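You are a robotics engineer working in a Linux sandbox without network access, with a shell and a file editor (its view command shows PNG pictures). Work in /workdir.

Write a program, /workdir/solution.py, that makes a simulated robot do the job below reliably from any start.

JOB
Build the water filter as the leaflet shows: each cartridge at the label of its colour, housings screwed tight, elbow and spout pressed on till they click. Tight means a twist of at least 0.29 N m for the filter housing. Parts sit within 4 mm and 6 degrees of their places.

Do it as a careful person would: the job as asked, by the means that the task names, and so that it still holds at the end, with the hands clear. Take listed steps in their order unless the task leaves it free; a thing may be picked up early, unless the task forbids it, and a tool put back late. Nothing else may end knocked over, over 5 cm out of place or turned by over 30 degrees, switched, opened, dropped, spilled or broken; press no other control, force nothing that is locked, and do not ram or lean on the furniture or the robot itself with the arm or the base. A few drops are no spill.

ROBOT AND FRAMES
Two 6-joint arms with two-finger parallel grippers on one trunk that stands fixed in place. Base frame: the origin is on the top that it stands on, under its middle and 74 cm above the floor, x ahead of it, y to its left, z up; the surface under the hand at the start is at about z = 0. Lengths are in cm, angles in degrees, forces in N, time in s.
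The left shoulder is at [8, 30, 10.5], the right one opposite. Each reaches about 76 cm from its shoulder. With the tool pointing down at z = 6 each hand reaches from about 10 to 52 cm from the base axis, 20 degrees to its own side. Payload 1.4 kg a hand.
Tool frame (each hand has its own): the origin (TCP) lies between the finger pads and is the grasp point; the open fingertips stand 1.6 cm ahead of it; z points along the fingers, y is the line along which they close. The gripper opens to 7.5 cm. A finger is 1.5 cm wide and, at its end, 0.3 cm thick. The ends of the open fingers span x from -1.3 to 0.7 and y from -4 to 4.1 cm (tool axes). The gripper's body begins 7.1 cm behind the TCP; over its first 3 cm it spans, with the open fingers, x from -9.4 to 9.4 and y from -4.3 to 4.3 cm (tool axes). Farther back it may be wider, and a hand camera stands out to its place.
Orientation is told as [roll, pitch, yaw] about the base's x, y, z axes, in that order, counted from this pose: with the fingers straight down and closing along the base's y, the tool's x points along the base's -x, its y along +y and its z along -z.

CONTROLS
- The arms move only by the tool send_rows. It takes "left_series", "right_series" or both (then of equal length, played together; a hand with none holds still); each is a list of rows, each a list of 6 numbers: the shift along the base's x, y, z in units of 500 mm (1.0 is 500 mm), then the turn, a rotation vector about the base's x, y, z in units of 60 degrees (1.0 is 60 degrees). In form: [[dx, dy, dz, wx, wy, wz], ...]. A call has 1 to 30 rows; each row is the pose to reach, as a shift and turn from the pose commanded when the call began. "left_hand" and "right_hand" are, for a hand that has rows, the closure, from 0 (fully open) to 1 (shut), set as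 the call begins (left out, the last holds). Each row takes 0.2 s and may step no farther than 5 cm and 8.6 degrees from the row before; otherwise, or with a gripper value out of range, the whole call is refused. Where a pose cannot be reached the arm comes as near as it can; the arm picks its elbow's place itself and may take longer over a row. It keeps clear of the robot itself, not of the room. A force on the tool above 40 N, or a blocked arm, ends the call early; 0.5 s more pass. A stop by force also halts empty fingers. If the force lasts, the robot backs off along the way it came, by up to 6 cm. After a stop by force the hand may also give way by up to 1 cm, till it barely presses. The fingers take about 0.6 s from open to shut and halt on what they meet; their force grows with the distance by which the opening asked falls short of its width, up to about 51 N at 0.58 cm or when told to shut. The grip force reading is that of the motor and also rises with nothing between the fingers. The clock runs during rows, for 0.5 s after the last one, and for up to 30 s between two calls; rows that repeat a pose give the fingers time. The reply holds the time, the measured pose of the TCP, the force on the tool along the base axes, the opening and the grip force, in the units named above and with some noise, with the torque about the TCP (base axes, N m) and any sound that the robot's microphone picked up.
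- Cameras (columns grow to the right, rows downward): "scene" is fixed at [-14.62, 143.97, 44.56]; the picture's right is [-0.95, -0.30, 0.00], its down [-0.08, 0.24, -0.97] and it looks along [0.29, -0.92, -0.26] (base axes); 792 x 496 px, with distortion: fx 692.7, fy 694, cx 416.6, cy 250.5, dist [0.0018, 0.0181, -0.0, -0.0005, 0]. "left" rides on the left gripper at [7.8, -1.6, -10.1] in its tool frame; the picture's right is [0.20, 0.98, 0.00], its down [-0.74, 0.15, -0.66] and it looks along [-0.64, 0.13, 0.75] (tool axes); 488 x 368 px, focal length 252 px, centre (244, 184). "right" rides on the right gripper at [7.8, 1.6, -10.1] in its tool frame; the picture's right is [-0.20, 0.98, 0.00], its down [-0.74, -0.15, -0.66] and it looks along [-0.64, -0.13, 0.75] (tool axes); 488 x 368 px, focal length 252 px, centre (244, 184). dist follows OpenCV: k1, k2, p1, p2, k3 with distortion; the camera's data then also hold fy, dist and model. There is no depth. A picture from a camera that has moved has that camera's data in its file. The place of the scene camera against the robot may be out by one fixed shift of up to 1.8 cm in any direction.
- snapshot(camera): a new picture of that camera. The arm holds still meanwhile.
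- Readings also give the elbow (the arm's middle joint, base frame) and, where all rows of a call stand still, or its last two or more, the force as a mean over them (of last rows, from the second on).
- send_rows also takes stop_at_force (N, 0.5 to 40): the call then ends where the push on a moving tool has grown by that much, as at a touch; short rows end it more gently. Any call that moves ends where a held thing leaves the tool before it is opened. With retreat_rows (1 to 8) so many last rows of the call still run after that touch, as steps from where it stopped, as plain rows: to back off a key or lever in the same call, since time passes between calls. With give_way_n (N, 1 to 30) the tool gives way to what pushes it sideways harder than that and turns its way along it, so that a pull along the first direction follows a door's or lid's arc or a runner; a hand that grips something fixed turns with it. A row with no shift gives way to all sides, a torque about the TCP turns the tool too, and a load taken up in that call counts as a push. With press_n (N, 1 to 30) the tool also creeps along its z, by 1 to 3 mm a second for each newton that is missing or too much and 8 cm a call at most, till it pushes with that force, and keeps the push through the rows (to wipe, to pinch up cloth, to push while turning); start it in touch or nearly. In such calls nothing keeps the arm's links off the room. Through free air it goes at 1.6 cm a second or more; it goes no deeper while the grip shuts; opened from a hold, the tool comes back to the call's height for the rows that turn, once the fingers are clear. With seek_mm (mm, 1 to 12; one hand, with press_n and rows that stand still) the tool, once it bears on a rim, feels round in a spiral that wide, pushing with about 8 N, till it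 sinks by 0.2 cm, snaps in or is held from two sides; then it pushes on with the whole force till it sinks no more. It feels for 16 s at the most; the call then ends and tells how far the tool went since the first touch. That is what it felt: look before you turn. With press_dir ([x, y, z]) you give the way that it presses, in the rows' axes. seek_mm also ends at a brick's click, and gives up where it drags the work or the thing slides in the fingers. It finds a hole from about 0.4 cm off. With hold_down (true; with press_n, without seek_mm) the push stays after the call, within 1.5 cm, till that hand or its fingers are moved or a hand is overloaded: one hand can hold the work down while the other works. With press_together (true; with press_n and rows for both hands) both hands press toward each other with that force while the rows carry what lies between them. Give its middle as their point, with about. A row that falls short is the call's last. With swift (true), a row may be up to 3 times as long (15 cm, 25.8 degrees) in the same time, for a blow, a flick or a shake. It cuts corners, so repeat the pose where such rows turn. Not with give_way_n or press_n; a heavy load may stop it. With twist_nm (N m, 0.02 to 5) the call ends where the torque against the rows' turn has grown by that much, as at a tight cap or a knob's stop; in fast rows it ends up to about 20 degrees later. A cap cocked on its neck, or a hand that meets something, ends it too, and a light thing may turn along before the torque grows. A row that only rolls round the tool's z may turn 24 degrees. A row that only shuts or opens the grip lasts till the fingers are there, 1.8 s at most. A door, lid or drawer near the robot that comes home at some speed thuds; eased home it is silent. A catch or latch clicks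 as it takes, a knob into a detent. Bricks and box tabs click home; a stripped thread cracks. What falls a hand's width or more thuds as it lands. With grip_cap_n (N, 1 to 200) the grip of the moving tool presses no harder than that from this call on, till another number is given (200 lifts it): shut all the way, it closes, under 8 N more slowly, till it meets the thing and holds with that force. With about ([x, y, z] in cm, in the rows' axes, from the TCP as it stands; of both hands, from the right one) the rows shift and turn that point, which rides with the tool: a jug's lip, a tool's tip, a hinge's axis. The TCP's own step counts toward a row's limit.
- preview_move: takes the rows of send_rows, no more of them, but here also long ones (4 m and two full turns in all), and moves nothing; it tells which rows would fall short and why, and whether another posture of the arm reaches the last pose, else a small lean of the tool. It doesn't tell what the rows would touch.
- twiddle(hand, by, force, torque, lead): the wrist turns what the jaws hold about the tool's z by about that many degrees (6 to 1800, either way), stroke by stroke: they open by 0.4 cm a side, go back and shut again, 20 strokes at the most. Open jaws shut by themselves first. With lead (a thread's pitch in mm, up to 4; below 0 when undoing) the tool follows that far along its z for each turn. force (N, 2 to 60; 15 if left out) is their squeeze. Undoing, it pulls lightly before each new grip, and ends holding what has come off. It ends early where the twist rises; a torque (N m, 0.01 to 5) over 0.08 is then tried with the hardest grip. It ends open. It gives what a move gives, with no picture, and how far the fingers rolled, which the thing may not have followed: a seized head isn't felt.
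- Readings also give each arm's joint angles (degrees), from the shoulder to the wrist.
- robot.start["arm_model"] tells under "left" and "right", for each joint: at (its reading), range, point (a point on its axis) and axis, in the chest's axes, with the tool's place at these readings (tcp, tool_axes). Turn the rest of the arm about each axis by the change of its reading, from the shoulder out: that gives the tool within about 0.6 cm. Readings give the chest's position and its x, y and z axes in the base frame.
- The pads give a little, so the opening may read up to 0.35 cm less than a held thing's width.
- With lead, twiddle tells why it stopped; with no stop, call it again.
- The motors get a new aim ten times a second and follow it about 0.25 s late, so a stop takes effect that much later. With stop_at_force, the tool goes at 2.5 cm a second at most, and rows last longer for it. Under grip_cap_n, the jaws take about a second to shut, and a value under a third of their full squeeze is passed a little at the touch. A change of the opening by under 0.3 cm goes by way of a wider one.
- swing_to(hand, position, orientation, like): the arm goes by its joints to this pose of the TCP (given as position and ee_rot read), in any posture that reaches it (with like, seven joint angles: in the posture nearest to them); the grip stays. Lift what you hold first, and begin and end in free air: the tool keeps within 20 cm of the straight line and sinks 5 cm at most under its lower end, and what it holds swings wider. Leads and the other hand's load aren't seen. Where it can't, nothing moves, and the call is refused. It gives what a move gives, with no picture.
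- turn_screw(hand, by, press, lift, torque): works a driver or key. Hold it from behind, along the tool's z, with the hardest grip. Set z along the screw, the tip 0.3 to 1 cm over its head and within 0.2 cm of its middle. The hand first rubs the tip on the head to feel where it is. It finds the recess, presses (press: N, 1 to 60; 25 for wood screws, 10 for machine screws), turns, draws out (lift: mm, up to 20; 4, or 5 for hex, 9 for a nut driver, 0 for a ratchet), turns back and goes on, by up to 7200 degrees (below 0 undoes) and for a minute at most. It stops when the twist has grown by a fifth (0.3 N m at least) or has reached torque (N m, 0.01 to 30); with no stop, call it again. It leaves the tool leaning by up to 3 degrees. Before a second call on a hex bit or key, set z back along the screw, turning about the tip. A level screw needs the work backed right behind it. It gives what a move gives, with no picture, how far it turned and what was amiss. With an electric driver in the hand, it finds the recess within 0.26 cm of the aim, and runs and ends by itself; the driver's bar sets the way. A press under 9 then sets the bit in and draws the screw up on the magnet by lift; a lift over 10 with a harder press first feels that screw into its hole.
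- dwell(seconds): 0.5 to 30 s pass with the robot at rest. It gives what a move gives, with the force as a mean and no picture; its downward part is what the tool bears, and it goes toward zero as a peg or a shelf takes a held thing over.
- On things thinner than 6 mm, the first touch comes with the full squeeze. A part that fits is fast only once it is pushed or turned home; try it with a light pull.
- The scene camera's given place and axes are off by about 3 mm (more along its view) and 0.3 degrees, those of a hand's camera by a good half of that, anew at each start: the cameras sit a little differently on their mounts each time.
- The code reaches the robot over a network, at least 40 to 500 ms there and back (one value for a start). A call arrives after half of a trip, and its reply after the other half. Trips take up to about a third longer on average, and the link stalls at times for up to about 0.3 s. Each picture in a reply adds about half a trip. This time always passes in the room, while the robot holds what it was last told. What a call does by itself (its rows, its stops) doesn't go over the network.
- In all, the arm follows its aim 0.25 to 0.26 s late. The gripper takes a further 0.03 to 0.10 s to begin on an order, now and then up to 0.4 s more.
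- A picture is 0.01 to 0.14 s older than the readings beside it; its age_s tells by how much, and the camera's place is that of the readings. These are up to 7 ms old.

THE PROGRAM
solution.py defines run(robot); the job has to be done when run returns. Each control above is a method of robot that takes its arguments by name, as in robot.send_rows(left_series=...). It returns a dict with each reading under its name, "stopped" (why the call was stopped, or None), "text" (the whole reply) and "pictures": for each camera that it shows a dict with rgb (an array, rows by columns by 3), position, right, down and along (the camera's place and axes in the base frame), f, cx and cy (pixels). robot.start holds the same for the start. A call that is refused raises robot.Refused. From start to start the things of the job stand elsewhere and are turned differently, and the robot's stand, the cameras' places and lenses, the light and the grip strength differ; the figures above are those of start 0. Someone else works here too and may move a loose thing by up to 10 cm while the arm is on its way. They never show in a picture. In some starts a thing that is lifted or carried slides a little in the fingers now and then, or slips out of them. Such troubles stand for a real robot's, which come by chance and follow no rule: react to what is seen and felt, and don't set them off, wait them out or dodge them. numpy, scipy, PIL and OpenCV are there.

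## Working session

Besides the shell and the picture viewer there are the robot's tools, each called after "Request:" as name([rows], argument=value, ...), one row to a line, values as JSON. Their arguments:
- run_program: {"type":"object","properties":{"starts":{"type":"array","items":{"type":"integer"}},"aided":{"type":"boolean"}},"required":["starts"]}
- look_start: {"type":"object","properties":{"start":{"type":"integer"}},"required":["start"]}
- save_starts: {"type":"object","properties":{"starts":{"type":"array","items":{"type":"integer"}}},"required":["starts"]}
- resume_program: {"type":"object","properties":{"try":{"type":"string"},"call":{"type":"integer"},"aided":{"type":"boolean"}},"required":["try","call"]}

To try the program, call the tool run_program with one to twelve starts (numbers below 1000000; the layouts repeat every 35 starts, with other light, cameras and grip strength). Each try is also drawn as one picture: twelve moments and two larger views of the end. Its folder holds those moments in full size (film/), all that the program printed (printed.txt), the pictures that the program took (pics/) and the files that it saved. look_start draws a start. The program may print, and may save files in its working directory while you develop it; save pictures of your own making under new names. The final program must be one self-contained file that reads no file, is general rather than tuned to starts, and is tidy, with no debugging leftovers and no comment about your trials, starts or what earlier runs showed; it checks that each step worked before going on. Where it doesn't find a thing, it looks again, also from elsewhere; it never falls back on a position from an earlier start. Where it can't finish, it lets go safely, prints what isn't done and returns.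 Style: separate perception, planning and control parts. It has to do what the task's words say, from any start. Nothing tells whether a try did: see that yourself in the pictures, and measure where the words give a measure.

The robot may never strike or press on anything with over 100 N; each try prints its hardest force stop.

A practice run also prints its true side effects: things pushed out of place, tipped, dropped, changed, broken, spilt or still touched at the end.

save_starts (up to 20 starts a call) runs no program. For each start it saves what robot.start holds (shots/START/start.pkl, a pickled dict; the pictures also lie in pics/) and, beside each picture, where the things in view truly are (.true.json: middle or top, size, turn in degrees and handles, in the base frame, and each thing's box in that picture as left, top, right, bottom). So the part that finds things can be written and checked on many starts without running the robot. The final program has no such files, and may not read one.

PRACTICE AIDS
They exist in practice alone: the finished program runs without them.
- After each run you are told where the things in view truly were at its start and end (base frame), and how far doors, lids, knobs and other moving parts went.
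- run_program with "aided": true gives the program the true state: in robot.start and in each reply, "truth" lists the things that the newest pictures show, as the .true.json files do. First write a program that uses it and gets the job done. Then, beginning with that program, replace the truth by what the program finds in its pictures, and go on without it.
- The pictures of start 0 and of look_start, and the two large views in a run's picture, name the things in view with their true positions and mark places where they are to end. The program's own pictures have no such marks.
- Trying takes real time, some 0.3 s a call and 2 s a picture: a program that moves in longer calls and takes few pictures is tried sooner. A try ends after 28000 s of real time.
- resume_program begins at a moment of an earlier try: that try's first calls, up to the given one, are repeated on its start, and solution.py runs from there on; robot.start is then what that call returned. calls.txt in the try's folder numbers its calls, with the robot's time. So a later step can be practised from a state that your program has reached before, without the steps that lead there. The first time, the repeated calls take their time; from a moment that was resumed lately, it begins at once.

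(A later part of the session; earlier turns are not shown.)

```bash
cd /workdir; cat src/c_vision.py src/c2_atlas.py src/f_detect.py
```

```text
from b_arm import *
# ======================================================================================
# Perception 1: pictures, and the fitting of a body's contours to them
# ======================================================================================


class View:
    """A picture with the model of its camera; a hand's picture keeps the arm's readings."""

    def __init__(self, picture, arm=None):
        self.rgb = cv2.GaussianBlur(np.asarray(picture["rgb"], np.float32), (0, 0), 0.6)
        self.focal = np.array([picture["f"], picture.get("fy", picture["f"])])
        self.centre = np.array([picture["cx"], picture["cy"]]) - 0.5
        self.lens = picture.get("dist")
        self.size = np.array(self.rgb.shape[1::-1])
        self.pose = frame(picture["right"], picture["down"], picture["along"], picture["position"])
        self.blocked = np.zeros(self.rgb.shape[:2], np.uint8)
        self.arm = arm
        self.joints = arm and arm.joints
        self.refresh()

    def refresh(self):
        """Take on what is now known of the arm's errors."""
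        if self.arm:
            self.pose = self.arm.tool(self.joints) @ self.arm.mount

    @cached_property
    def smooth(self):
        return cv2.GaussianBlur(self.rgb, (0, 0), 2)

    @property
    def eye(self):
        return place_of(self.pose)

    def depth(self, points):
        return (points - self.eye) @ axis_of(self.pose)

    def project(self, points):
        """The pixels of points given in the base frame."""
        local = (points - self.eye) @ self.pose[:3, :3]
        flat = np.clip(local[..., :2] / np.maximum(local[..., 2:], 0.05), -40, 40)
        if self.lens is not None:
            square = np.minimum(np.sum(flat ** 2, -1, keepdims=True), 1.5)
            k1, k2, p1, p2, k3 = self.lens
            flat = (flat * (1 + square * (k1 + square * (k2 + square * k3)))
                    + 2 * flat * (flat @ [p2, p1])[..., None] + square * [p2, p1])
        return flat * self.focal + self.centre

    def cover(self, clouds, margin=0):
        """The mask of what convex clouds of points (base frame) cover, grown by a margin in pixels."""
        mask = np.zeros(self.rgb.shape[:2], np.uint8)
        for cloud in clouds:
            cloud = cloud[self.depth(cloud) > 0.5]
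            if len(cloud) > 2:
                hull = cv2.convexHull(np.round(self.project(cloud)).astype(np.int32))
                cv2.fillConvexPoly(mask, hull, 1)
                if margin:
                    cv2.polylines(mask, [hull], True, 1, 2 * margin)
        return mask

    def shows(self, pixels, hidden=None):
        """Which pixels lie in the picture, clear of the robot and of a mask."""
        inside = np.all((pixels > 2) & (pixels < self.size - 3), -1)
        return inside & (pick(self.blocked if hidden is None else self.blocked | hidden, pixels) == 0)


def pick(image, pixels):
    """The values of the nearest pixels."""
    columns = np.clip(np.round(pixels[..., 0]), 0, image.shape[1] - 1).astype(int)
    rows = np.clip(np.round(pixels[..., 1]), 0, image.shape[0] - 1).astype(int)
    return image[rows, columns]


# What a surface has more of than its surroundings, as weights of red, green and blue.
LIGHTER = np.array([0.2, 0.3, 0.5])
DARKER = np.array([-0.4, -0.4, -0.2])
REDDER = np.array([0.7, -0.7, 0.0])
GREENER = np.array([-0.8, 1.1, -0.3])
BLUER = np.array([-0.8, -0.2, 1.0])
YELLOWER = np.array([0.7, 0.3, -1.0])


@dataclass
class Silhouette:
    """The outline of a convex cloud of points. Without a contrast, any change of colour counts."""
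    cloud: np.ndarray
    contrast: np.ndarray = None
    weight: float = 1.0
    behind: tuple = ()

    def sample(self, view, pose):
        """Points on the contour (body frame) and their outward normals in the picture."""
        cloud = self.cloud[view.depth(carry(pose, self.cloud)) > 2.0]
        if len(cloud) < 3:
            return np.zeros((0, 3)), np.zeros((0, 2))
        pixels = view.project(carry(pose, cloud))
        order = cv2.convexHull(pixels.astype(np.float32), returnPoints=False)[:, 0]
        order = np.append(order, order[0])
        sides = np.diff(pixels[order], axis=0)
        length = np.append(0, np.cumsum(np.minimum(norm(sides), 200.0)))
        count = int(np.clip(length[-1] / 4, 32, 400))
        along = np.interp((np.arange(count) + 0.5) / count * length[-1], length, np.arange(len(order)))
        index = np.minimum(along.astype(int), len(sides) - 1)
        points = cloud[order[index]] + (along - index)[:, None] * (cloud[order[index + 1]] - cloud[order[index]])
        return points, unit(sides[index, ::-1] * [1, -1])


@dataclass
class Border:
    """The border of a flat face, running anticlockwise as seen from above."""
    line: np.ndarray
    contrast: np.ndarray = None
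    weight: float = 1.0
    behind: tuple = ()

    def sample(self, view, pose):
        pixels = view.project(carry(pose, self.line))
        ahead = view.depth(carry(pose, self.line)) > 3.0
        return self.line[ahead], unit(np.gradient(pixels, axis=0)[ahead, ::-1] * [-1, 1])


@dataclass
class Tube:
    """Both outlines of a round tube along a curve."""
    curve: np.ndarray
    radius: float
    contrast: np.ndarray = None
    weight: float = 1.0
    behind: tuple = ()

    def sample(self, view, pose):
        sight = self.curve - carry(inverse(pose), [view.eye])
        out = self.radius * unit(np.cross(np.gradient(self.curve, axis=0), sight))
        middles, points = np.vstack([self.curve, self.curve]), np.vstack([self.curve + out, self.curve - out])
        return points, unit(view.project(carry(pose, points)) - view.project(carry(pose, middles)))


@dataclass
class Squeezed:
    """The contour of a soft body that is pressed to a share of its width along y."""
    contour: Tube
    share: float
    contrast: np.ndarray = None
    weight: float = 1.0
    behind: tuple = ()

    def sample(self, view, pose):
        points, out = self.contour.sample(view, pose * [1, self.share, 1, 1])
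        points = points * [1, self.share, 1]
        normals = unit(np.gradient(view.project(carry(pose, points)), axis=0)[:, ::-1] * [1, -1])
        return points, normals * np.sign(np.sum(normals * out, 1))[:, None]


@dataclass
class Rim:
    """A circle on a round body where the colour changes, as far as its surface faces the camera."""
    radius: float
    height: float
    out: tuple
    facing: tuple
    contrast: np.ndarray = None
    weight: float = 1.0
    behind: tuple = ()

    def sample(self, view, pose):
        """'out' (away from the coloured side) and 'facing' are given as (radial, axial) directions."""
        points, radial = circle(self.radius, self.height), circle(1.0, 0.0)
        sight = unit(carry(inverse(pose), [view.eye]) - points)
        seen = np.sum(sight * unit(self.facing[0] * radial + self.facing[1] * Z), 1) > 0.15
        pixels = view.project(carry(pose, points))
        normals = unit((np.roll(pixels, -1, 0) - np.roll(pixels, 1, 0))[:, ::-1] * [1, -1])
        out = view.project(carry(pose, points + 0.1 * (self.out[0] * radial + self.out[1] * Z))) - pixels
        return points[seen], (normals * np.sign(np.sum(normals * out, 1))[:, None])[seen]


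@dataclass
class Trace:
    """The visible contour points of a body in one view, and the edges found for them."""
    points: np.ndarray
    normals: np.ndarray
    contrasts: np.ndarray
    weights: np.ndarray
    edges: np.ndarray = None
    strengths: np.ndarray = None

    def gaps(self, view, pose):
        """How far, in pixels, each contour point lies outside its edge."""
        return np.sum((view.project(carry(pose, self.points)) - self.edges) * self.normals, -1)


def trace(view, contours, pose, hidden=None, whole=False):
    """The contours as far as they show; 'whole' keeps what is masked or outside the picture, too."""
    columns = []
    for contour in contours:
        points, normals = contour.sample(view, pose)
        pixels = view.project(carry(pose, points))
        seen = view.shows(pixels, hidden) | whole
        if contour.behind and seen.any():
            seen &= pick(view.cover([carry(pose, cloud) for cloud in contour.behind], 1), pixels) == 0
        contrast = np.zeros(3) if contour.contrast is None else contour.contrast
        columns.append((points[seen], normals[seen], np.tile(contrast, (seen.sum(), 1)),
                        np.full(seen.sum(), contour.weight)))
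    return Trace(*map(np.concatenate, zip(*columns)))


def edge_response(change, contrasts):
    """How much a change of colour from outside to inside looks like the expected edge."""
    signed = np.sum(change * contrasts, -1)
    return np.where(contrasts.any(-1), np.maximum(signed, 0), 0.6 * norm(change))


def find_edges(view, outline, pose, reach):
    """Look along each normal, up to 'reach' pixels, for the best edge."""
    offsets = np.arange(-reach - 2, reach + 2.1, 0.5)
    pixels = view.project(carry(pose, outline.points))
    probes = (pixels[:, None] + offsets[:, None] * outline.normals[:, None]).astype(np.float32)
    colours = cv2.remap(view.rgb, probes, None, cv2.INTER_CUBIC, borderMode=cv2.BORDER_REPLICATE)
    response = edge_response(colours[:, :-4] - colours[:, 4:], outline.contrasts[:, None])
    before, middle, after, offsets = response[:, :-2], response[:, 1:-1], response[:, 2:], offsets[3:-3]
    merit = middle / (middle + 25) * np.exp(-0.5 * (offsets / reach) ** 2) * ((middle >= before) & (middle > after))
    best = np.arange(len(pixels)), merit.argmax(1)
    bend = np.maximum(2 * middle[best] - before[best] - after[best], 1e-6)
    found = offsets[best[1]] + np.clip(0.25 * (after[best] - before[best]) / bend, -0.25, 0.25)
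    outline.edges = pixels + found[:, None] * outline.normals
    outline.strengths = np.clip((middle[best] - 3) / 9, 0, 1) * (merit[best] > 0)


def rank_poses(view, contours, pose, candidates, hidden=None, blur=2.0, whole=False):
    """How well the contours, as seen at 'pose', match the picture's edges at each candidate pose."""
    outline = trace(view, contours, pose, hidden, whole)
    keep = slice(None, None, len(outline.points) // 160 + 1)
    normals, weights = outline.normals[keep], outline.weights[keep]
    smooth = view.smooth if blur == 2 else cv2.GaussianBlur(view.rgb, (0, 0), blur)
    pixels = view.project(carry(candidates, outline.points[keep]))
    change = pick(smooth, pixels - blur * normals) - pick(smooth, pixels + blur * normals)
    response = edge_response(change, outline.contrasts[keep]) * view.shows(pixels, hidden)
    return response / (response + 25) @ weights / max(weights.sum(), 1.0)


@dataclass
class Fit:
    pose: np.ndarray
    support: float  # the share of the visible contour that lies on an edge
    count: float  # the number of such contour points
    information: np.ndarray  # what the pictures tell of a step of the body, in its own frame
    traces: list

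    @property
    def witnesses(self):
        """The number of views that bear the fit out, each by itself."""
        hits = [outline.strengths * (np.abs(outline.gaps(view, self.pose)) < 1.5) for view, outline in self.traces]
        return sum(hit.sum() > 10 and hit.mean() > 0.35 for hit in hits)


EDGE_NOISE = 0.8  # pixels
EDGE_SWELL = 0.4  # blur and shade move all of a body's edges out or in by about so many pixels


def tether(pose, spread):
    """The stiffness that keeps a body within 'spread' of a pose: three shifts and three turns of its parent frame."""
    axes = np.kron(np.eye(2), pose[:3, :3])
    return axes.T @ np.diag(np.asarray(spread, float) ** -2) @ axes


def fit_body(views, contours, pose, stiffness, hidden=None, start=None, reaches=(6, 4, 3, 2, 2)):
    """Move a body, which is tethered to 'pose', till its contours lie on the edges of the views."""
    hidden = hidden or [None] * len(views)
    probes = nudge(np.vstack([np.zeros(6), 0.01 * np.eye(6)]))
    current = pose if start is None else start
    for reach in reaches:
        traces = [(view, trace(view, contours, current, mask)) for view, mask in zip(views, hidden)]
        traces = [(view, outline) for view, outline in traces if len(outline.points)]
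        if not traces:
            return Fit(pose, 0.0, 0.0, np.zeros((6, 6)), [])
        for view, outline in traces:
            find_edges(view, outline, current, reach)
        weights = np.concatenate([outline.weights for _, outline in traces])
        strengths = np.concatenate([outline.strengths for _, outline in traces])
        for scale in (0.6 * reach, 0.35 * reach, 0.25 * reach):
            gaps = np.hstack([outline.gaps(view, current @ probes) for view, outline in traces])
            slopes = (gaps[1:] - gaps[0]) / 0.01
            trust = weights * strengths / (1 + (gaps[0] / max(scale, 0.7)) ** 2) / EDGE_NOISE ** 2
            weighted = (slopes - (slopes @ trust / (trust.sum() + EDGE_SWELL ** -2))[:, None]) * trust
            information = weighted @ slopes.T
            pull = weighted @ gaps[0] + stiffness @ step_of(inverse(pose) @ current)
            current = current @ nudge(-np.linalg.solve(information + stiffness, pull))
    count = np.sum(weights * strengths * np.exp(-0.5 * gaps[0] ** 2))
    return Fit(current, count / weights.sum(), count, information, traces)
from c_vision import *
# ======================================================================================
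# Perception 2: the arms' errors and the places of things, reckoned together from all sightings
# ======================================================================================


@dataclass(eq=False)
class Landmark:
    """A body for as long as it lies still, and the pose that it is expected to rest in."""
    pose: np.ndarray
    expected: np.ndarray
    stiffness: np.ndarray

    def __post_init__(self):
        self.covariance = inverse(self.stiffness)


@dataclass
class Sighting:
    landmark: Landmark
    arm: Arm
    joints: np.ndarray
    in_hand: np.ndarray  # the body's pose in the tool frame
    weight: np.ndarray


class Atlas:
    PLAY = np.array([0.06, 0.06, 0.06, 0.15, 0.15, 0.15])  # what no model of an arm explains
    HOME_DOUBT = 0.3  # in its first posture, a tool lies about so far from where it is read

    def __init__(self, arms):
        self.arms = arms
        self.sightings = []

    def note(self, landmark, view, fit):
        in_hand = view.arm.mount @ inverse(view.pose) @ fit.pose
        play = step_of(inverse(in_hand) @ nudge(np.diag(self.PLAY)) @ in_hand)
        weight = fit.information @ inverse(np.eye(6) + play.T @ play @ fit.information)
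        self.sightings.append(Sighting(landmark, view.arm, view.joints, in_hand, weight))

    def adjust(self, tolerances=(3, 3)):
        """Gauss-Newton rounds over all errors and landmarks; a sighting beyond the tolerance counts less."""
        arms = self.arms
        marks = list(dict.fromkeys(sighting.landmark for sighting in self.sightings))
        size = len(Arm.ERROR_SPREAD)
        slots = {arm: size * i + np.arange(size) for i, arm in enumerate(arms)}
        slots.update({mark: size * len(arms) + 6 * i + np.arange(6) for i, mark in enumerate(marks)})
        total = size * len(arms) + 6 * len(marks)
        for tolerance in tolerances:
            matrix, pull = np.zeros((total, total)), np.zeros(total)

            def add(slot, slopes, weight, miss):
                matrix[np.ix_(slot, slot)] += slopes @ weight @ slopes.T
                pull[slot] += slopes @ weight @ miss

            for mark in marks:
                add(slots[mark], np.eye(6), mark.stiffness, step_of(inverse(mark.expected) @ mark.pose))
            for arm in arms:
                add(slots[arm], np.eye(size), np.diag(Arm.ERROR_SPREAD ** -2), arm.errors)
                at_home = place_of(arm.tool(arm.home, self.trials(arm)) - arm.read_pose(arm.home))
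                add(slots[arm], (at_home[1:] - at_home[0]) / 0.01, np.eye(3) / self.HOME_DOUBT ** 2, at_home[0])
                for sighting, miss, slopes in self.misses(arm):
                    weight = sighting.weight / (1 + miss @ sighting.weight @ miss / (6 * tolerance ** 2)) ** 2
                    add(np.append(slots[arm], slots[sighting.landmark]), np.vstack([slopes, np.eye(6)]), weight, miss)
            step = -np.linalg.solve(matrix, pull)
            for arm in arms:
                arm.errors = arm.errors + step[slots[arm]]
            for mark in marks:
                mark.pose = mark.pose @ nudge(step[slots[mark]])
                mark.covariance = inverse(matrix[np.ix_(slots[mark], slots[mark])])

    @staticmethod
    def trials(arm):
        """The arm's errors as they are, and with each in turn a little greater."""
        return arm.errors + 0.01 * np.eye(len(arm.errors) + 1)[:, 1:]

    def misses(self, arm):
        """For each sighting by this arm: the step from it to its landmark, and how that changes with each error."""
        own = [sighting for sighting in self.sightings if sighting.arm is arm]
        if not own:
            return []
        trials = self.trials(arm)
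        seen = arm.tool(np.array([s.joints for s in own]), trials[:, None]) @ np.array([s.in_hand for s in own])
        apart = inverse(seen) @ np.array([s.landmark.pose for s in own])
        steps = step_of(apart.reshape(-1, 4, 4)).reshape(len(trials), len(own), 6)
        return zip(own, steps[0], np.swapaxes(steps[1:] - steps[0], 0, 1) / 0.01)
from e_world import *
# ======================================================================================
# Perception 4: finding things
# ======================================================================================


def find_board(view):
    """The drying board in a picture of the scene camera, by its border and the rings on its rests; or None."""
    rings = [Silhouette(circle(2.9, REST_TOP + 0.2, at), DARKER, 0.5) for at in SEAL_RESTS]
    rings += [Silhouette(circle(1.4, REST_TOP + 0.2, at), REDDER) for at in WASHER_RESTS]
    candidates = shift(grid(np.arange(20, 50, 0.6), np.arange(-45, 45, 0.6), [0]))
    merit = np.zeros(len(candidates))
    for y in (-30, 0, 30):
        near = np.abs(candidates[:, 1, 3] - y) <= 15
        merit[near] = sum(rank_poses(view, contours, shift([35, y, 0]), candidates[near], whole=True)
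                          for contours in (BOARD.contours, rings))
    pose = candidates[merit.argmax()]
    fit = fit_body([view], BOARD.contours + rings, pose, tether(pose, [1, 1, 0.5, 0.1, 0.1, 0.2]))
    if fit.support < 0.2:
        return None
    pose = shift(place_of(fit.pose) * [1, 1, 0])
    return Thing(BOARD, Landmark(pose, pose, tether(pose, [1.5, 1.5, 0.02, 0.02, 0.02, 0.3])))


def calibrate_mount(view):
    """Find how a hand's camera sits on its mount from where it shows the open fingers."""
    arm = view.arm
    outline = polyline(FINGER_OUTLINE, 0.3) + Y * arm.opening / 2
    fingers = [Border(carry(inverse(arm.mount), (outline * [1, way, 1])[::-way]), DARKER) for way in (-1, 1)]
    fit = fit_body([view], fingers, view.pose, tether(np.eye(4), [0.15, 0.15, 0.25, 0.17, 0.17, 0.17]),
                   reaches=(14, 10, 7, 4, 3, 2))
    if fit.support > 0.5:
        arm.mount = arm.mount @ inverse(fit.pose) @ view.pose


def calibrate_on_board(world, views):
    """Find the arms' errors from how the board's border lies in the hands' pictures."""
    board, atlas = world.board, world.atlas
    for arm in world.arms:
        own = [view for view in views if view.arm is arm]
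        rng = np.random.default_rng(0)
        mean, spread = arm.errors, Arm.ERROR_SPREAD
        for blur in (9, 7, 5, 4, 3):
            trials = mean + spread * rng.standard_normal((500, len(mean)))
            merit = sum(rank_poses(view, BOARD.contours, board.pose, blur=blur, whole=True,
                                   candidates=view.pose @ inverse(arm.tool(view.joints, trials) @ arm.mount) @ board.pose)
                        for view in own)
            best = trials[np.argsort(-merit)[:25]]
            mean, spread = best.mean(0), best.std(0)
        arm.errors = mean
    earlier = list(atlas.sightings)
    for reach in (10, 7, 5, 3):
        atlas.sightings = list(earlier)
        for view in views:
            view.refresh()
            fit = fit_body([view], BOARD.contours, board.pose, tether(board.pose, np.full(6, 0.1 * reach)),
                           reaches=(reach, 0.7 * reach))
            if fit.count > 5:
                atlas.note(board.host, view, fit)
        atlas.adjust((10, 4, 2))
    for view in views:
        view.refresh()


def colour_casts(world, views):
    """The hue in which each hand's camera shows the grey board."""
    samples = {arm: [] for arm in world.arms}
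    for view in views:
        pixels = view.project(carry(world.board.pose, grid(range(-14, 15), range(-40, 41), [BOARD_TOP])))
        logs = np.log(pick(view.rgb, pixels[view.shows(pixels)]) + 10)
        samples[view.arm].append(logs - logs[:, 1:2])
    return {arm: np.median(np.vstack(own), 0) for arm, own in samples.items()}
```

```bash
cd /workdir; cat st.py ev.py tdet.py sv.py sub.py tplan.py; ls runs; ls runs/014_start12 | head -40
```

```text
import sys,os,pickle
os.chdir('/tmp'); sys.path.insert(0,'/workdir')
src=open('/workdir/solution.py').read()
exec(src); os.chdir('/workdir'); TAP=None
from rep import load
import glob
def state(d,n=None):
    fs=sorted(glob.glob(f'runs/{d}/state_*.pkl'),key=lambda f:int(f.split('_')[-1][:-4]))
    f=fs[0] if n is None else [f for f in fs if int(f.split('_')[-1][:-4])<=n][-1]
    return Un(open(f,'rb')).load()
print=_print
if __name__=='__main__':
    B=state(sys.argv[1],int(sys.argv[2]) if len(sys.argv)>2 else None); W=B.world
    print('board',place_of(W.board.pose),'easel',step_of(W.easel.seat))
    for t in W.things: print(t.kind.name,t.middle,f'yaw {heading(t.pose[:,0]):.0f} tilt {angle_between(axis_of(t.pose),Z):.0f}',end='; ')
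    print()
"""offline check of held-part vs reference accuracy"""
exec(open('st.py').read().split("if __name__")[0])
import re,copy
from dev import setread
refit=_refit
def pic(r):
    p=dict(list(r['pictures'].values())[0]); p['rgb']=cv2.imdecode(p['rgb'],1); return p
def reading(R,c): return next(R[i][2] for i in range(c,-1,-1) if 'left_position' in R[i][2])
def episodes(d):
    ep=None
    for l in open(f'runs/{d}/log.txt'):
        m=re.match(r'#(\d+)',l)
        if m: c=int(m[1])
        if l.startswith('MOVE'):
            ep=dict(kind=re.split(' left| right',l)[0][5:],n0=c,pics=[],held=False,tilt=re.search(r'tilt (\S+)',l)[1],place=l.split('] ')[-1].strip(),side='left' if ' left' in l else 'right')
        elif ep and "hand': 1.0" in l: ep['held']=True
        elif ep and ep['held'] and ' snap ' in l: ep['pics'].append(c)
        elif ep and 'rel before' in l: yield ep; ep=None
def unmasked(view):
    v=copy.copy(view); a=view.arm; P=a.gripper()
    keep=P[:2]+((P[2:5] if a.side=='left' else P[5:]) if a.opening<3.4 else [])
    v.blocked=view.cover(keep,2); return v
if __name__=='__main__':
  rng=np.random.default_rng(0); out={}
  for d in [['014_start3','012_start3','012_start9'],['014_start9','014_start19']][int(sys.argv[1])]:
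    R=load('runs/'+d)
    for ep in episodes(d):
        if ep['kind'] in('elbow','spout'): continue
        B=state(d,ep['n0']); W=B.world; k=next(k for k in KIND_LIST if k.name==ep['kind']); a=next(a for a in W.arms if a.side==ep['side'])
        step=next(s for s in W.steps if s.kind is k and s.place==ep['place']); ths=None; res=[]
        for c in ep['pics'][1:]:
            r=R[c][2]; setread(W.arms,reading(R,c)); v=W.view(pic(r),a)
            sight_assembly(W,v); tm=true_of(r['truth'],MANIFOLD,Z) or true_of(R[0][2]['truth'],MANIFOLD,Z); t=true_of(r['truth'],k,place_of(a.pose))
            if not t or norm(t['centre']-place_of(a.pose))>6: continue
            em=place_of(W.manifold.pose@shift([0,0,.2]))-tm['centre']
            if not ths:
                p0=shift(t['centre']+em+rng.normal(0,.1,3)-Z*k.height/2)@turn(Z,heading(a.pose[:,1])-90); ths=[Thing(k,a,inverse(a.pose)@p0) for _ in range(2)]
            o=[]
            for th,vv in zip(ths,(v,unmasked(v))):
                f=sight_held(W,vv,th); o+= [*(turn(Z,-heading(-a.pose[:,0]))[:3,:3]@(th.middle-t['centre']-em)),f.support if f else 0]
                if k is CAP:
                    cart=next(s.part for s in W.steps if s.kind in CARTRIDGES and s.place==step.place); W.things.append(th)
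                    g=refit(W,v,cart,cart.pose,leash(cart.kind,cart.pose,[.3,.3,.2,1,1,1]),[]); W.things.pop(); tc=true_of(r['truth'],cart.kind,Z)
                    ec=place_of(g.pose@shift(8*Z))-tc['centre']-4*Z if tc else np.nan*Z
                    o+=[*(turn(Z,-heading(-a.pose[:,0]))[:3,:3]@(th.middle-t['centre']-ec)),g.count]
            res=o
        if res: out.setdefault(k.name,[]).append(res)
        if k is CAP: print(d[-8:],ep['tilt'],np.array(res))
  for k,L in out.items(): print(k[:6],len(L),'mean',np.nanmean(L,0),'\n       rms',np.sqrt(np.nanmean(np.square(L),0)))
from sv import *
import g2_find
def nm(k): return k.name[:2] if k not in CARTRIDGES else 'C'+k.name[0]
for d in (DIRS[int(sys.argv[1])::2] if len(sys.argv[1])==1 else sys.argv[1:]):
    W,V,T=survey(d); t0=time.time(); R=[]
    ex=g2_find.examine; ca=Space.candidates
    def cand(self,kind,n):
        o=ca(self,kind,n); R.extend([kind,c,p] for c,p in o); return o
    def exa(w,v,k,p):
        f=ex(w,v,k,p); [r.append(f) for r in R if r[2] is p]; return f
    Space.candidates=cand; g2_find.examine=exa
    take_stock(W,V); Space.candidates=ca; g2_find.examine=ex
    o=[]
    for k,p in T:
        mid=place_of(p@shift(Z*k.height/2)); L=[t for t in W.things if t.kind is k]
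        th=min(L,key=lambda t:norm(t.middle-mid),default=None)
        if th is None: o.append(nm(k)+' MISSED'); continue
        e=norm(th.middle-mid-(place_of(W.manifold.pose)-place_of([p for k,p in T if k is MANIFOLD][0]))); a=angle_between(axis_of(p),axis_of(th.pose)) if k.round else norm(turn_of(inverse(p)@th.pose))
        if k in CARTRIDGES or k in (SEAL,WASHER): a=min(a,180-a)
        if e>.7 or a>6: o.append(f'{nm(k)} err {e:.1f} {a:.0f}')
    rt=lambda r:r[1]*(r[3].support/r[0].clarity-.2); near=lambda r,t:t.kind is r[0] and norm(t.middle-Thing(t.kind,r[3]).middle)<2
    R=[r for r in R if len(r)>3]; good=[max([r for r in R if near(r,t)],key=rt) for t in W.things]
    bad=[r for r in R if not any(near(r,t) for t in W.things)]
    f=lambda r:f'{nm(r[0])}{r[1]:.2f}/{r[3].support/r[0].clarity:.2f}/{r[3].witnesses}'.replace('0.','.')
    print(d[5:],f'{time.time()-t0:.0f}s',[k.name for k in W.missing()],o,'low',*map(f,sorted(good,key=rt)[:3]),'| false',*map(f,sorted(bad,key=lambda r:-rt(r))[:2]),flush=True)
    ims=[]
    for k in (ELBOW,SPOUT):
        for t in W.loose(k):
            for v in sorted(showing(V,t),key=lambda v:-v.shows(v.project(np.vstack([s.cloud() for s in t.solids()]))).mean()/norm(v.eye-t.middle))[:2]:
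                ims.append(cv2.resize(draw(v,[(carry(t.pose,trace(v,k.contours,t.pose).points)[::2],(255,0,255))],3,25 if k is ELBOW else 60),(200,200)))
    ims+=[np.zeros((200,200,3),np.uint8)]*4; cv2.imwrite(f'v/det_{d[5:]}.png',np.hstack(ims[:4])[...,::-1])
from rep import *
import os,time
exec(open('truthlib.py').read())
def survey(d):
    """world (board + calibrated arms, no things), tour views, truth"""
    R=load(d); st=R[0][2]; chest=np.array(st['chest position']); M=st['arm_model']
    arms=[Arm(s,chest+[*M[s]['point'][0][:2],M[s]['point'][1][2]]) for s in SIDES]; W=World(arms); setread(arms,st)
    for a in arms: a.home=a.joints
    scene=W.view(st['pictures']['scene']); W.board=find_board(scene); views=[]; T=list(st.get('truth',[]))
    for n,k,r in R[1:]:
        if isinstance(r,str): continue
        if n=='snapshot':
            c=k['camera']; T+=r.get('truth',[])
            if c=='scene': continue
            p=dict(r['pictures'][c]); p['rgb']=cv2.imdecode(p['rgb'],1); views.append(W.view(p,arms[c=='right']))
            if len(views)==(14 if d[5:8]<'012' else 16): break
        else: setread(arms,r)
    views=views[2:]
    f=d+'/cal.pkl'
    if os.path.exists(f):
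        e,bp,S=pickle.load(open(f,'rb')); W.board.host.pose=bp
        for a,x in zip(arms,e): a.errors=x
        W.atlas.sightings=[Sighting(W.board.host,arms[i],*x) for i,*x in S]
        for v in views: v.refresh()
    else:
        calibrate_on_board(W,views); pickle.dump(([a.errors for a in arms],W.board.host.pose,[(arms.index(s.arm),s.joints,s.in_hand,s.weight) for s in W.atlas.sightings]),open(f,'wb'))
    TT=[]; W.casts=colour_casts(W,views)
    for t in T:
        if t['name'] in KINDS and all(norm(np.subtract(t['centre'],o['centre']))>1 for o in TT): TT.append(t)
    return W,views,[(KINDS[t['name']],true_pose(t,place_of(W.board.pose))) for t in TT]
DIRS=sorted(glob.glob('runs/011_*'))+sorted(glob.glob('runs/012_*'))+['runs/010_start8','runs/010_start12','runs/010_start19']
if __name__=='__main__':
    W,V,T=survey(sys.argv[1])
    ims=[draw(v,[(carry(p,np.vstack([trace(v,k.contours,p).points]))[::3],(255,0,255)) for k,p in T if v.depth(place_of(p))>5],1) for v in V]
    ims=[cv2.resize(i,None,fx=.85,fy=.85,interpolation=cv2.INTER_AREA) for i in ims]
    cv2.imwrite('v/a.png',np.vstack([np.hstack(ims[i:i+4]) for i in range(0,12,4)])[...,::-1])
def sub(f,*pairs):
    s=open(f).read()
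    for a,b in zip(pairs[::2],pairs[1::2]):
        assert a in s,(f,a); s=s.replace(a,b)
    open(f,'w').write(s)
def cut(f,a,b,new):
    s=open(f).read(); i=s.index(a); j=s.index(b,i+1) if b else len(s)
    open(f,'w').write(s[:i]+new+s[j:])
from dev import *
import geo,time
exec(open('truthlib.py').read())
EY={}
def mkworld(s):
    rng=np.random.default_rng(s); s%=35
    W=World(mkarms()); x0,y0=geo.anchor(s); B=shift([x0-9.5,y0,0]); W.board=Thing(BOARD,Landmark(B,B,np.eye(6))); W.uncharted=[]; W.easel=Thing(EASEL,W.board,shift([18.5,EY.get(s,0),0]))
    T=[t for t in geo.truth(s) if t['name'] in KINDS and KINDS[t['name']] not in (ELBOW,SPOUT)]
    def add(t):
        k=KINDS[t['name']]; th=Thing(k,W.landmark(k,true_pose(t,B[:3,3])))
        if k in (ELBOW,SPOUT):
            P=np.vstack([x.cloud() for x in th.solids()])
            if min(x.distance(P).min() for x in W.fixtures()+[x for o in W.things for x in o.solids()])<1.5: return False
        W.things.append(th)
        if k is MANIFOLD: W.manifold=th
        return True
    for t in T: add(t)
    while not add(dict(name='inlet elbow',centre=[x0+rng.uniform(-4,5.5),y0+rng.uniform(10,17),2.4],yaw=rng.uniform(-180,180),tilt=0)): pass
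    while not add(dict(name='swan-neck spout',centre=[x0+rng.uniform(-3,4),y0-rng.uniform(13,21),7.05],yaw=rng.uniform(-180,180),tilt=0)): pass
    for a in W.arms: a.joints=PARKED.copy(); a.errors=rng.normal(0,Arm.ERROR_SPREAD*.6)
    return W
def nm(k): return k.name[:2] if k not in CARTRIDGES else 'C'+k.name[0]
def sim(s):
    W=mkworld(s); P=Planner(W); o=[]; t0=time.time()
    for stage in leaflet():
        for it in range(12):
            todo=[st for st in stage if not st.part]
            if not todo: break
            m=P.next_move(todo)
            if not m or it==11:
                st=todo[0]; L=W.loose(st.kind)
                if L:
                    th=L[0]; o.append(f"{nm(st.kind).upper()}!!"+('src' if np.isinf(P.at_source(th).costs).all() else '')+('dst' if np.isinf(P.at_seat(th,st).costs).all() else '')+('loop' if m else '')+f"{th.middle[:2].round()}y{heading(th.pose[:,0]):.0f}")
                else: th=Thing(st.kind,W.manifold,st.seat); W.things.append(th)
                th.host,th.seat=W.manifold,st.seat; st.part=th; continue
            th,a=m.thing,m.arm; tilt=np.degrees(np.arctan2(-m.grasp.pose[2,0],-m.grasp.pose[2,2]))
            if not m.step or m.cost>9: o.append(f"{nm(th.kind)}:{a.side[0]}{tilt:.0f}/{m.cost:.0f}"+('' if m.step else f">{m.target[0,3]:.0f},{m.target[1,3]:.0f}"+'L'*int(lying(m.target))))
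            try:
                for b in W.arms:
                    if b is not a: P.route(b,PARKED,7); b.joints=PARKED.copy()
                P.route(a,P.lead_in(a,m.source@m.grasp.pose,m.grasp),m.grasp.opening)
                a.joints=a.reach(shift(Z*2.5)@m.source@m.grasp.pose); th.host,th.seat=a,inverse(m.grasp.pose)
                P.route(a,a.reach(shift(Z*(m.step.entry+2 if m.step else 2.5))@m.target@m.grasp.pose),m.grasp.width)
            except Setback as e: o.append('NOROUTE'+nm(th.kind))
            a.joints=a.reach(m.target@m.grasp.pose@shift(-Z*m.grasp.standoff))
            if m.step:
                th.host,th.seat=W.manifold,m.step.seat; m.step.part=th
                if th.kind is HOUSING:
                    try:
                        a,g,a0,a1,_=P.strokes(th)
                        if a0-a1<120: o.append(f"[{a.side[0]}{angle_between(axis_of(g.pose),-Z):.0f} {a0-a1:.0f}]")
                    except Setback: o.append('[NONE!!]')
            else: th.rest_on(W.landmark(th.kind,m.target),m.target)
    print(s,f'{time.time()-t0:.0f}s',' '.join(o),flush=True)
if __name__=='__main__':
  for s in map(int,sys.argv[1:]): sim(s)
003_start0
004_start0
004_start10
004_start2
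004_start21
005_start23
005_start34
005_start35
006_start12
006_start19
006_start8
007_start12
007_start19
007_start8
007_start9
008_start8
009_start12
009_start19
009_start8
010_start12
010_start19
010_start8
011_start0
011_start10
011_start13
011_start15
011_start16
011_start2
011_start21
011_start26
011_start28
011_start30
011_start32
011_start4
012_start12
012_start3
012_start6
012_start9
013_start6
014_start12
014_start19
014_start3
014_start9
calls.txt
film
film.png
log.txt
ov
pics
printed.txt
replies.pkl
solution.py
state_1049.pkl
state_1125.pkl
state_1200.pkl
state_1275.pkl
state_1352.pkl
state_1427.pkl
state_1503.pkl
state_1579.pkl
state_1654.pkl
state_1731.pkl
state_1809.pkl
state_198.pkl
state_288.pkl
state_366.pkl
state_37.pkl
state_441.pkl
state_516.pkl
state_592.pkl
state_61.pkl
state_669.pkl
state_74.pkl
state_746.pkl
state_822.pkl
state_896.pkl
state_973.pkl
```

```bash
cd /workdir; grep -n "ADVANCE\|SLIDE\|PRINT" runs/014_start3/log.txt | cut -c1-100; grep -c . runs/014_start3/log.txt; tail -3 runs/014_start3/calls.txt | cut -c1-200
```

```text
39:=== ADVANCE seal 3 call 38 cpu 9
72:  SLIDE seal True [ 0.01 -0.04  0.61]
79:=== ADVANCE seal 2 call 61 cpu 10
112:  SLIDE seal False [ 0.03 -0.07  0.82]
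130:  SLIDE seal False [-0.02 -0.05  0.79]
153:  SLIDE seal False [-0.03 -0.12  0.76]
172:  SLIDE seal False [-0.15 -0.04  0.86]
191:  SLIDE seal False [0.12 0.2  1.39]
210:  SLIDE seal False [-0.07 -0.16  0.9 ]
215:PRINT Trying again: the seal doesn't go on.
217:PRINT Trying again: the left arm was stopped in row 5 (left hand): the held thing left the tool;
219:PRINT Trying again: the seal has slipped out.
222:=== ADVANCE seal 2 call 139 cpu 14
230:=== ADVANCE seal 1 call 145 cpu 15
268:  SLIDE seal True [-0.02 -0.01  0.75]
275:=== ADVANCE washer 3 call 172 cpu 16
308:  SLIDE washer True [-0.04  0.01  0.51]
315:=== ADVANCE washer 2 call 195 cpu 17
350:  SLIDE washer True [-0.04 -0.09  0.39]
357:=== ADVANCE washer 1 call 220 cpu 18
392:  SLIDE washer False [-0.06  0.04  0.79]
412:  SLIDE washer False [-0.06 -0.09  0.81]
434:  SLIDE washer False [ 0.04 -0.09  0.87]
454:  SLIDE washer False [-0.12 -0.05  0.83]
474:  SLIDE washer False [-0.05  0.03  0.88]
492:  SLIDE washer False [-0.01 -0.18  1.74]
497:PRINT Trying again: the washer doesn't go on.
506:=== ADVANCE washer 1 call 304 cpu 21
539:  SLIDE washer False [-0.11 -0.14  0.78]
558:  SLIDE washer False [-0.01 -0.09  0.85]
576:  SLIDE washer False [0.25 0.03 1.79]
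594:  SLIDE washer False [-0.33 -0.17  1.79]
616:  SLIDE washer False [-0.05  0.09  0.83]
635:  SLIDE washer True [ 0.05 -0.1   0.71]
642:=== ADVANCE cream cartridge 3 call 377 cpu 24
674:  SLIDE cream cartridge True [-0.02  0.06 -0.12]
681:=== ADVANCE black cartridge 2 call 400 cpu 26
711:  SLIDE black cartridge True [ 0.13  0.03 -0.14]
718:=== ADVANCE orange cartridge 1 call 421 cpu 27
756:  SLIDE orange cartridge True [ 0.08  0.02 -0.15]
763:=== ADVANCE cap 3 call 448 cpu 28
794:  SLIDE cap True [-0.05  0.08 -0.01]
801:=== ADVANCE cap 2 call 470 cpu 29
836:  SLIDE cap True [ 0.09  0.12 -0.02]
843:=== ADVANCE cap 1 call 496 cpu 30
885:  SLIDE cap False [-0.3   0.11  0.68]
908:  SLIDE cap False [-0.33  0.2   0.68]
929:  SLIDE cap False [-0.1   0.16  0.69]
950:  SLIDE cap False [-0.49  0.2   0.67]
973:  SLIDE cap False [-0.31  0.34  0.69]
995:  SLIDE cap False [-0.5   0.15  0.56]
1005:PRINT Trying again: the cap doesn't go on.
1014:=== ADVANCE cap 1 call 569 cpu 34
1051:  SLIDE cap False [-0.17  0.13  0.7 ]
1072:  SLIDE cap False [-0.22  0.17  0.68]
1096:  SLIDE cap False [-0.08  0.2   0.68]
1119:  SLIDE cap True [-0.38  0.18  0.17]
1126:=== ADVANCE housing 3 call 621 cpu 37
1192:  SLIDE housing True [-0.07 -0.13  0.3 ]
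1206:=== ADVANCE housing 3 call 652 cpu 38
1253:=== ADVANCE housing 2 call 692 cpu 39
1317:  SLIDE housing True [ 0.05 -0.01  0.14]
1332:=== ADVANCE housing 2 call 724 cpu 41
1380:=== ADVANCE housing 1 call 765 cpu 42
1451:  SLIDE housing True [ 0.13 -0.13  0.25]
1458:=== ADVANCE housing 1 call 793 cpu 44
1506:=== ADVANCE elbow 1 call 834 cpu 45
1534:PRINT Trying again: the manifold isn't where it was.
1543:=== ADVANCE elbow 1 call 852 cpu 46
1578:PRINT Trying again: the manifold isn't where it was.
1587:=== ADVANCE elbow 1 call 877 cpu 48
1623:PRINT Trying again: the manifold isn't where it was.
1632:=== ADVANCE elbow 1 call 903 cpu 50
1667:PRINT Trying again: the manifold isn't where it was.
1676:=== ADVANCE elbow 1 call 928 cpu 51
1711:PRINT Trying again: the manifold isn't where it was.
1720:=== ADVANCE elbow 1 call 953 cpu 53
1757:PRINT Trying again: the manifold isn't where it was.
1766:=== ADVANCE elbow 1 call 980 cpu 54
1799:PRINT Trying again: the manifold isn't where it was.
1808:=== ADVANCE elbow 1 call 1003 cpu 56
1841:PRINT Trying again: the manifold isn't where it was.
1850:=== ADVANCE elbow 1 call 1026 cpu 57
1886:PRINT Trying again: the manifold isn't where it was.
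1895:=== ADVANCE elbow 1 call 1052 cpu 60
1929:PRINT Trying again: the manifold isn't where it was.
1938:=== ADVANCE elbow 1 call 1076 cpu 62
1972:PRINT Trying again: the manifold isn't where it was.
1981:=== ADVANCE elbow 1 call 1100 cpu 64
2018:PRINT Trying again: the manifold isn't where it was.
2027:=== ADVANCE elbow 1 call 1127 cpu 66
2062:PRINT Trying again: the manifold isn't where it was.
2071:=== ADVANCE elbow 1 call 1152 cpu 68
2086:PRINT Trying again: the elbow isn't where it was.
2089:=== ADVANCE elbow 1 call 1165 cpu 69
2124:  SLIDE elbow False [0.15 0.14 1.67]
2140:  SLIDE elbow False [ 0.03 -0.1   1.65]
2157:  SLIDE elbow False [0.19 0.13 1.64]
2177:  SLIDE elbow True [-0.27 -0.06  0.08]
2184:=== ADVANCE spout 1 call 1220 cpu 72
2209:=== ADVANCE spout 1 call 1238 cpu 73
2273:  SLIDE spout False [ 0.08 -0.02  1.27]
2317:  SLIDE spout False [-0.04  0.02  1.19]
2361:  SLIDE spout False [0.15 0.09 1.22]
2405:  SLIDE spout False [-0.22 -0.13  1.18]
2455:  SLIDE spout True [ 0.2   1.82 -0.18]
2473:PRINT The filter is built.
2474
1305 2057.0 s send_rows
1306 2057.1 s snapshot
1307 2060.8 s send_rows
```

```bash
cd /workdir; grep -l seek_mm runs/*/log.txt; grep -h seek_mm runs/*/log.txt | sed "s/'//g" | cut -c1-420 | head -20
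```

```text
(no output)
```

```bash
cd /workdir; ./ll 014_start3 1014 1125 | head -70
```

```text
=== ADVANCE cap 1 call 569 cpu 34
MOVE cap right tilt 45 cost 7.6 [ 43.04 -27.39 1.46] -> [27.65 2.81 13.34] station 3
#570 t724 r n4 {right_hand: 0.17} [42.36,-31.65,6.01] F [4.5,-1.3,0.9] w 6.18 0.0 
#571s fit cap sup 0.74 n 35 moved [ 0.15 0.09 -0.04] turn 0.3 tilt 0.4 err [-0.03 -0.12 -0.06] ttilt 0 [0.7,2.5]
#572s fit cap sup 0.76 n 36 moved [ 0.09 0.11 -0.05] turn 0.4 tilt 0.5 err [-0.03 -0.13 -0.06] ttilt 0 [0.7,2.5]
#573 t726 r n6 [42.94,-28.67,3.41] F [1.2,-0.3,0.8] w 6.18 0.0 
#574 t727 r n3 [43.05,-28.2,2.97] F [0.8,-1.8,2.3] w 6.18 0.0 
#575 t728 r n2 [43.12,-28.09,2.98] F [-1.6,0.6,0.4] w 6.18 0.1 
#576 t729 r n2 [43.07,-28.01,2.95] F [-3.5,0.2,0.1] w 6.18 0.1 
#577 t732 r n3 {grip_cap_n: 20,right_hand: 1.0} [43.15,-27.93,2.75] F [1.9,-1.0,0.9] w 4.45 16.8 
#578 t733 r n5 [43.01,-27.88,4.94] F [-3.0,0.2,-3.2] w 4.45 16.8 
#579s fit cap sup 0.83 n 34 moved [-0.04 0.06 -0.03] turn 0.9 tilt 1.3 err [-0.12 -0.05 -0.1 ] ttilt 0 [2.9,4.7]
#580 t739 r n23 [27.09,3.52,19.05] F [0.5,-2.8,0.5] w 4.45 17.2 
#581s fit cap sup 0.77 n 32 moved [ 0.09 0.05 -0.04] turn 0.4 tilt 1.1 err [-0.15 -0.11 -0.08] ttilt 2 [16.0,18.0]
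 fit manifold sup 0.93 n 53 moved [-0.11 -0.07 -0. ] turn 0.1 tilt 0.3 err [-0.23 -0.19 -0.01] ttilt 0 [0.7,7.5]
 fit cream cartridge sup 0.81 n 31 moved [-0.14 0.01 0.06] turn 0.3 tilt 0.5 err [-0.29 -0.19 0.13] ttilt 0 [6.1,14.1]
 fit black cartridge sup 0.93 n 70 moved [-0.06 0.01 -0.01] turn 0.1 tilt 0.2 err [-0.23 -0.17 -0.07] ttilt 0 [6.2,14.2]
 fit orange cartridge sup 0.80 n 101 moved [-0.12 0.04 -0.07] turn 0.5 tilt 0.5 err [-0.25 -0.12 -0.17] ttilt 0 [6.2,14.2]
 fit cap sup 0.86 n 31 moved [-0.01 0.13 0.01] turn 1.4 tilt 1.5 err [-0.17 -0.09 -0.12] ttilt 0 [13.5,15.3]
 fit cap sup 0.95 n 23 moved [-0.06 0.09 0.01] turn 0.6 tilt 0.8 err [-0.22 -0.12 0.02] ttilt 0 [13.4,15.2]
#582 t741 r n4 [26.81,3.57,17.92] F [2.0,3.3,3.6] w 4.45 16.5 
#583s fit cap sup 0.75 n 32 moved [ 0.07 0.06 -0.04] turn 1.2 tilt 0.7 err [-0.06 -0.02 -0.05] ttilt 2 [14.8,16.8]
 fit manifold sup 0.94 n 67 moved [-0.08 -0.03 0.08] turn 0.1 tilt 0.3 err [-0.2 -0.15 0.07] ttilt 0 [0.7,7.5]
#584 t742 r n2 [26.85,3.49,17.85] F [0.7,2.7,1.2] w 4.45 16.5 
#585 t743 r n2 [26.89,3.47,17.83] F [0.1,1.6,1.1] w 4.45 16.5 
#586s fit cap sup 0.77 n 31 moved [ 0.06 0.06 -0.01] turn 0.4 tilt 0.7 err [ 0.16 -0.06 -0.16] ttilt 2 [14.8,16.7]
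 fit manifold sup 0.96 n 65 moved [ 0.04 -0.11 0.02] turn 0.2 tilt 0.3 err [-0.08 -0.22 0.01] ttilt 0 [0.7,7.5]
 rel before [-0.22 -0.03 1.37]
#587 t745 r n3 S15 [26.88,3.3,17.28] F [-0.4,1.4,1.3] w 4.45 16.8 
#588 t746 r n2 S15 [26.97,3.32,17.2] F [0.0,0.3,1.4] w 4.45 16.7 
#589 t747 r n3 S15 [27.06,3.42,17.16] F [1.3,3.2,3.6] w 4.45 16.5 
 SLIDE cap False [-0.17 0.13 0.7 ]
#590 t748 r n4 [26.98,3.41,18.46] F [-1.9,-1.9,-1.7] w 4.45 17.0 
#591s fit cap sup 0.77 n 31 moved [ 0.02 0.03 -0. ] turn 0.5 tilt 0.1 err [ 0.06 0.04 -0.13] ttilt 2 [15.4,17.4]
 fit manifold sup 0.93 n 59 moved [-0.04 -0.1 0.05] turn 0.2 tilt 0.3 err [-0.16 -0.22 0.04] ttilt 0 [0.7,7.5]
 fit cream cartridge sup 0.72 n 27 moved [-0.04 0.02 -0.08] turn 0.9 tilt 1.0 err [-0.03 -0.22 0.03] ttilt 0 [6.1,14.1]
 fit black cartridge sup 0.93 n 69 moved [-0.07 0.05 0. ] turn 0.1 tilt 0.2 err [-0.15 -0.19 -0.03] ttilt 0 [6.2,14.2]
 fit orange cartridge sup 0.80 n 91 moved [-0.09 0.09 -0.07] turn 0.4 tilt 0.5 err [-0.17 -0.14 -0.14] ttilt 0 [6.2,14.2]
 fit cap sup 0.83 n 26 moved [-0.05 -0. 0.05] turn 0.7 tilt 0.8 err [-0.12 -0.27 -0.04] ttilt 0 [13.5,15.3]
 fit cap sup 0.96 n 23 moved [-0.07 0.11 0.01] turn 0.5 tilt 0.7 err [-0.12 -0.16 0.06] ttilt 0 [13.4,15.2]
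#592 t750 r n2 [26.83,3.25,17.89] F [1.1,1.9,1.7] w 4.45 17.1 
#593s fit cap sup 0.79 n 32 moved [-0. -0.02 -0.01] turn 0.1 tilt 0.5 err [ 0.1 0.04 -0.1 ] ttilt 3 [14.7,16.8]
 fit manifold sup 0.94 n 71 moved [-0.04 -0.06 0.08] turn 0.1 tilt 0.3 err [-0.16 -0.17 0.07] ttilt 0 [0.7,7.5]
#594 t751 r n2 [26.9,3.22,17.68] F [-0.1,1.0,1.0] w 4.45 16.5 
#595s fit cap sup 0.76 n 31 moved [-0. 0.02 -0. ] turn 0.1 tilt 0.2 err [ 0.07 0.03 -0.12] ttilt 2 [14.6,16.6]
 fit manifold sup 0.94 n 72 moved [ 0.03 -0.06 0.02] turn 0.2 tilt 0.2 err [-0.1 -0.18 0.01] ttilt 0 [0.7,7.5]
 rel before [ 0.05 -0.03 1.2 ]
#596 t753 r n3 S15 [26.98,3.38,17.22] F [1.5,1.6,2.6] w 4.45 16.9 
#597 t754 r n3 S15 [27.07,3.46,17.17] F [1.8,2.4,2.7] w 4.45 16.7 
 SLIDE cap False [-0.22 0.17 0.68]
#598 t756 r n4 [27.1,3.45,18.63] F [-2.3,-2.8,-2.9] w 4.45 16.7 
#599s fit cap sup 0.77 n 31 moved [-0. -0.04 0.02] turn 1.0 tilt 0.1 err [ 0.18 -0.03 -0.06] ttilt 1 [15.6,17.5]
 fit manifold sup 0.92 n 54 moved [ 0.04 -0.13 0. ] turn 0.1 tilt 0.2 err [-0.09 -0.25 -0.01] ttilt 0 [0.7,7.5]
 fit cream cartridge sup 0.84 n 31 moved [-0.07 -0.03 0. ] turn 0.2 tilt 0.4 err [-0.14 -0.24 0.11] ttilt 0 [6.1,14.1]
 fit black cartridge sup 0.94 n 71 moved [ 0.01 -0.05 -0.03] turn 0.2 tilt 0.1 err [-0.08 -0.23 -0.06] ttilt 0 [6.2,14.2]
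 fit orange cartridge sup 0.80 n 101 moved [-0.03 0.01 -0.12] turn 0.7 tilt 0.6 err [-0.1 -0.16 -0.18] ttilt 0 [6.2,14.2]
 fit cap sup 0.83 n 27 moved [ 0.06 -0.02 -0.01] turn 0.9 tilt 1.1 err [-0.04 -0.24 -0.1 ] ttilt 0 [13.5,15.3]
 fit cap sup 0.96 n 23 moved [ 0.03 0.06 -0.04] turn 0.5 tilt 0.7 err [-0.05 -0.17 0.01] ttilt 0 [13.4,15.2]
#600 t757 r n3 [26.88,3.11,17.78] F [2.3,3.9,2.0] w 4.45 16.6 
#601 t758 r n2 [26.85,3.08,17.7] F [1.1,1.8,-0.4] w 4.45 16.6 
#602 t760 r n2 [26.95,3.07,18.0] F [-0.6,-0.2,-2.9] w 4.45 16.7 
#603s fit cap sup 0.77 n 31 moved [ 0.01 0.03 -0.02] turn 1.2 tilt 1.3 err [ 0.23 -0.09 -0.1 ] ttilt 1 [14.9,16.8]
 fit manifold sup 0.94 n 64 moved [ 0.09 -0.11 0.04] turn 0.2 tilt 0.2 err [-0.03 -0.23 0.03] ttilt 0 [0.7,7.5]
#604 t761 r n2 [26.99,3.08,17.78] F [-1.1,-0.5,-1.0] w 4.45 16.9 
#605s fit cap sup 0.75 n 31 moved [-0.01 -0.02 0. ] turn 0.4 tilt 0.1 err [ 0.14 -0.02 -0.11] ttilt 2 [14.7,16.7]
 fit manifold sup 0.95 n 71 moved [ 0.03 -0.13 0.01] turn 0.2 tilt 0.2 err [-0.09 -0.24 0. ] ttilt 0 [0.7,7.5]
 rel before [0.15 0.03 1.31]
#606 t762 r n3 S15 [27.01,3.03,17.23] F [0.3,1.8,2.7] w 4.45 17.1 
#607 t764 r n2 S15 [26.97,3.18,17.22] F [1.8,2.8,3.3] w 4.45 16.5 
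#608 t765 r n2 S15 [27.14,3.27,17.17] F [1.1,1.5,2.7] w 4.45 17.4 
```

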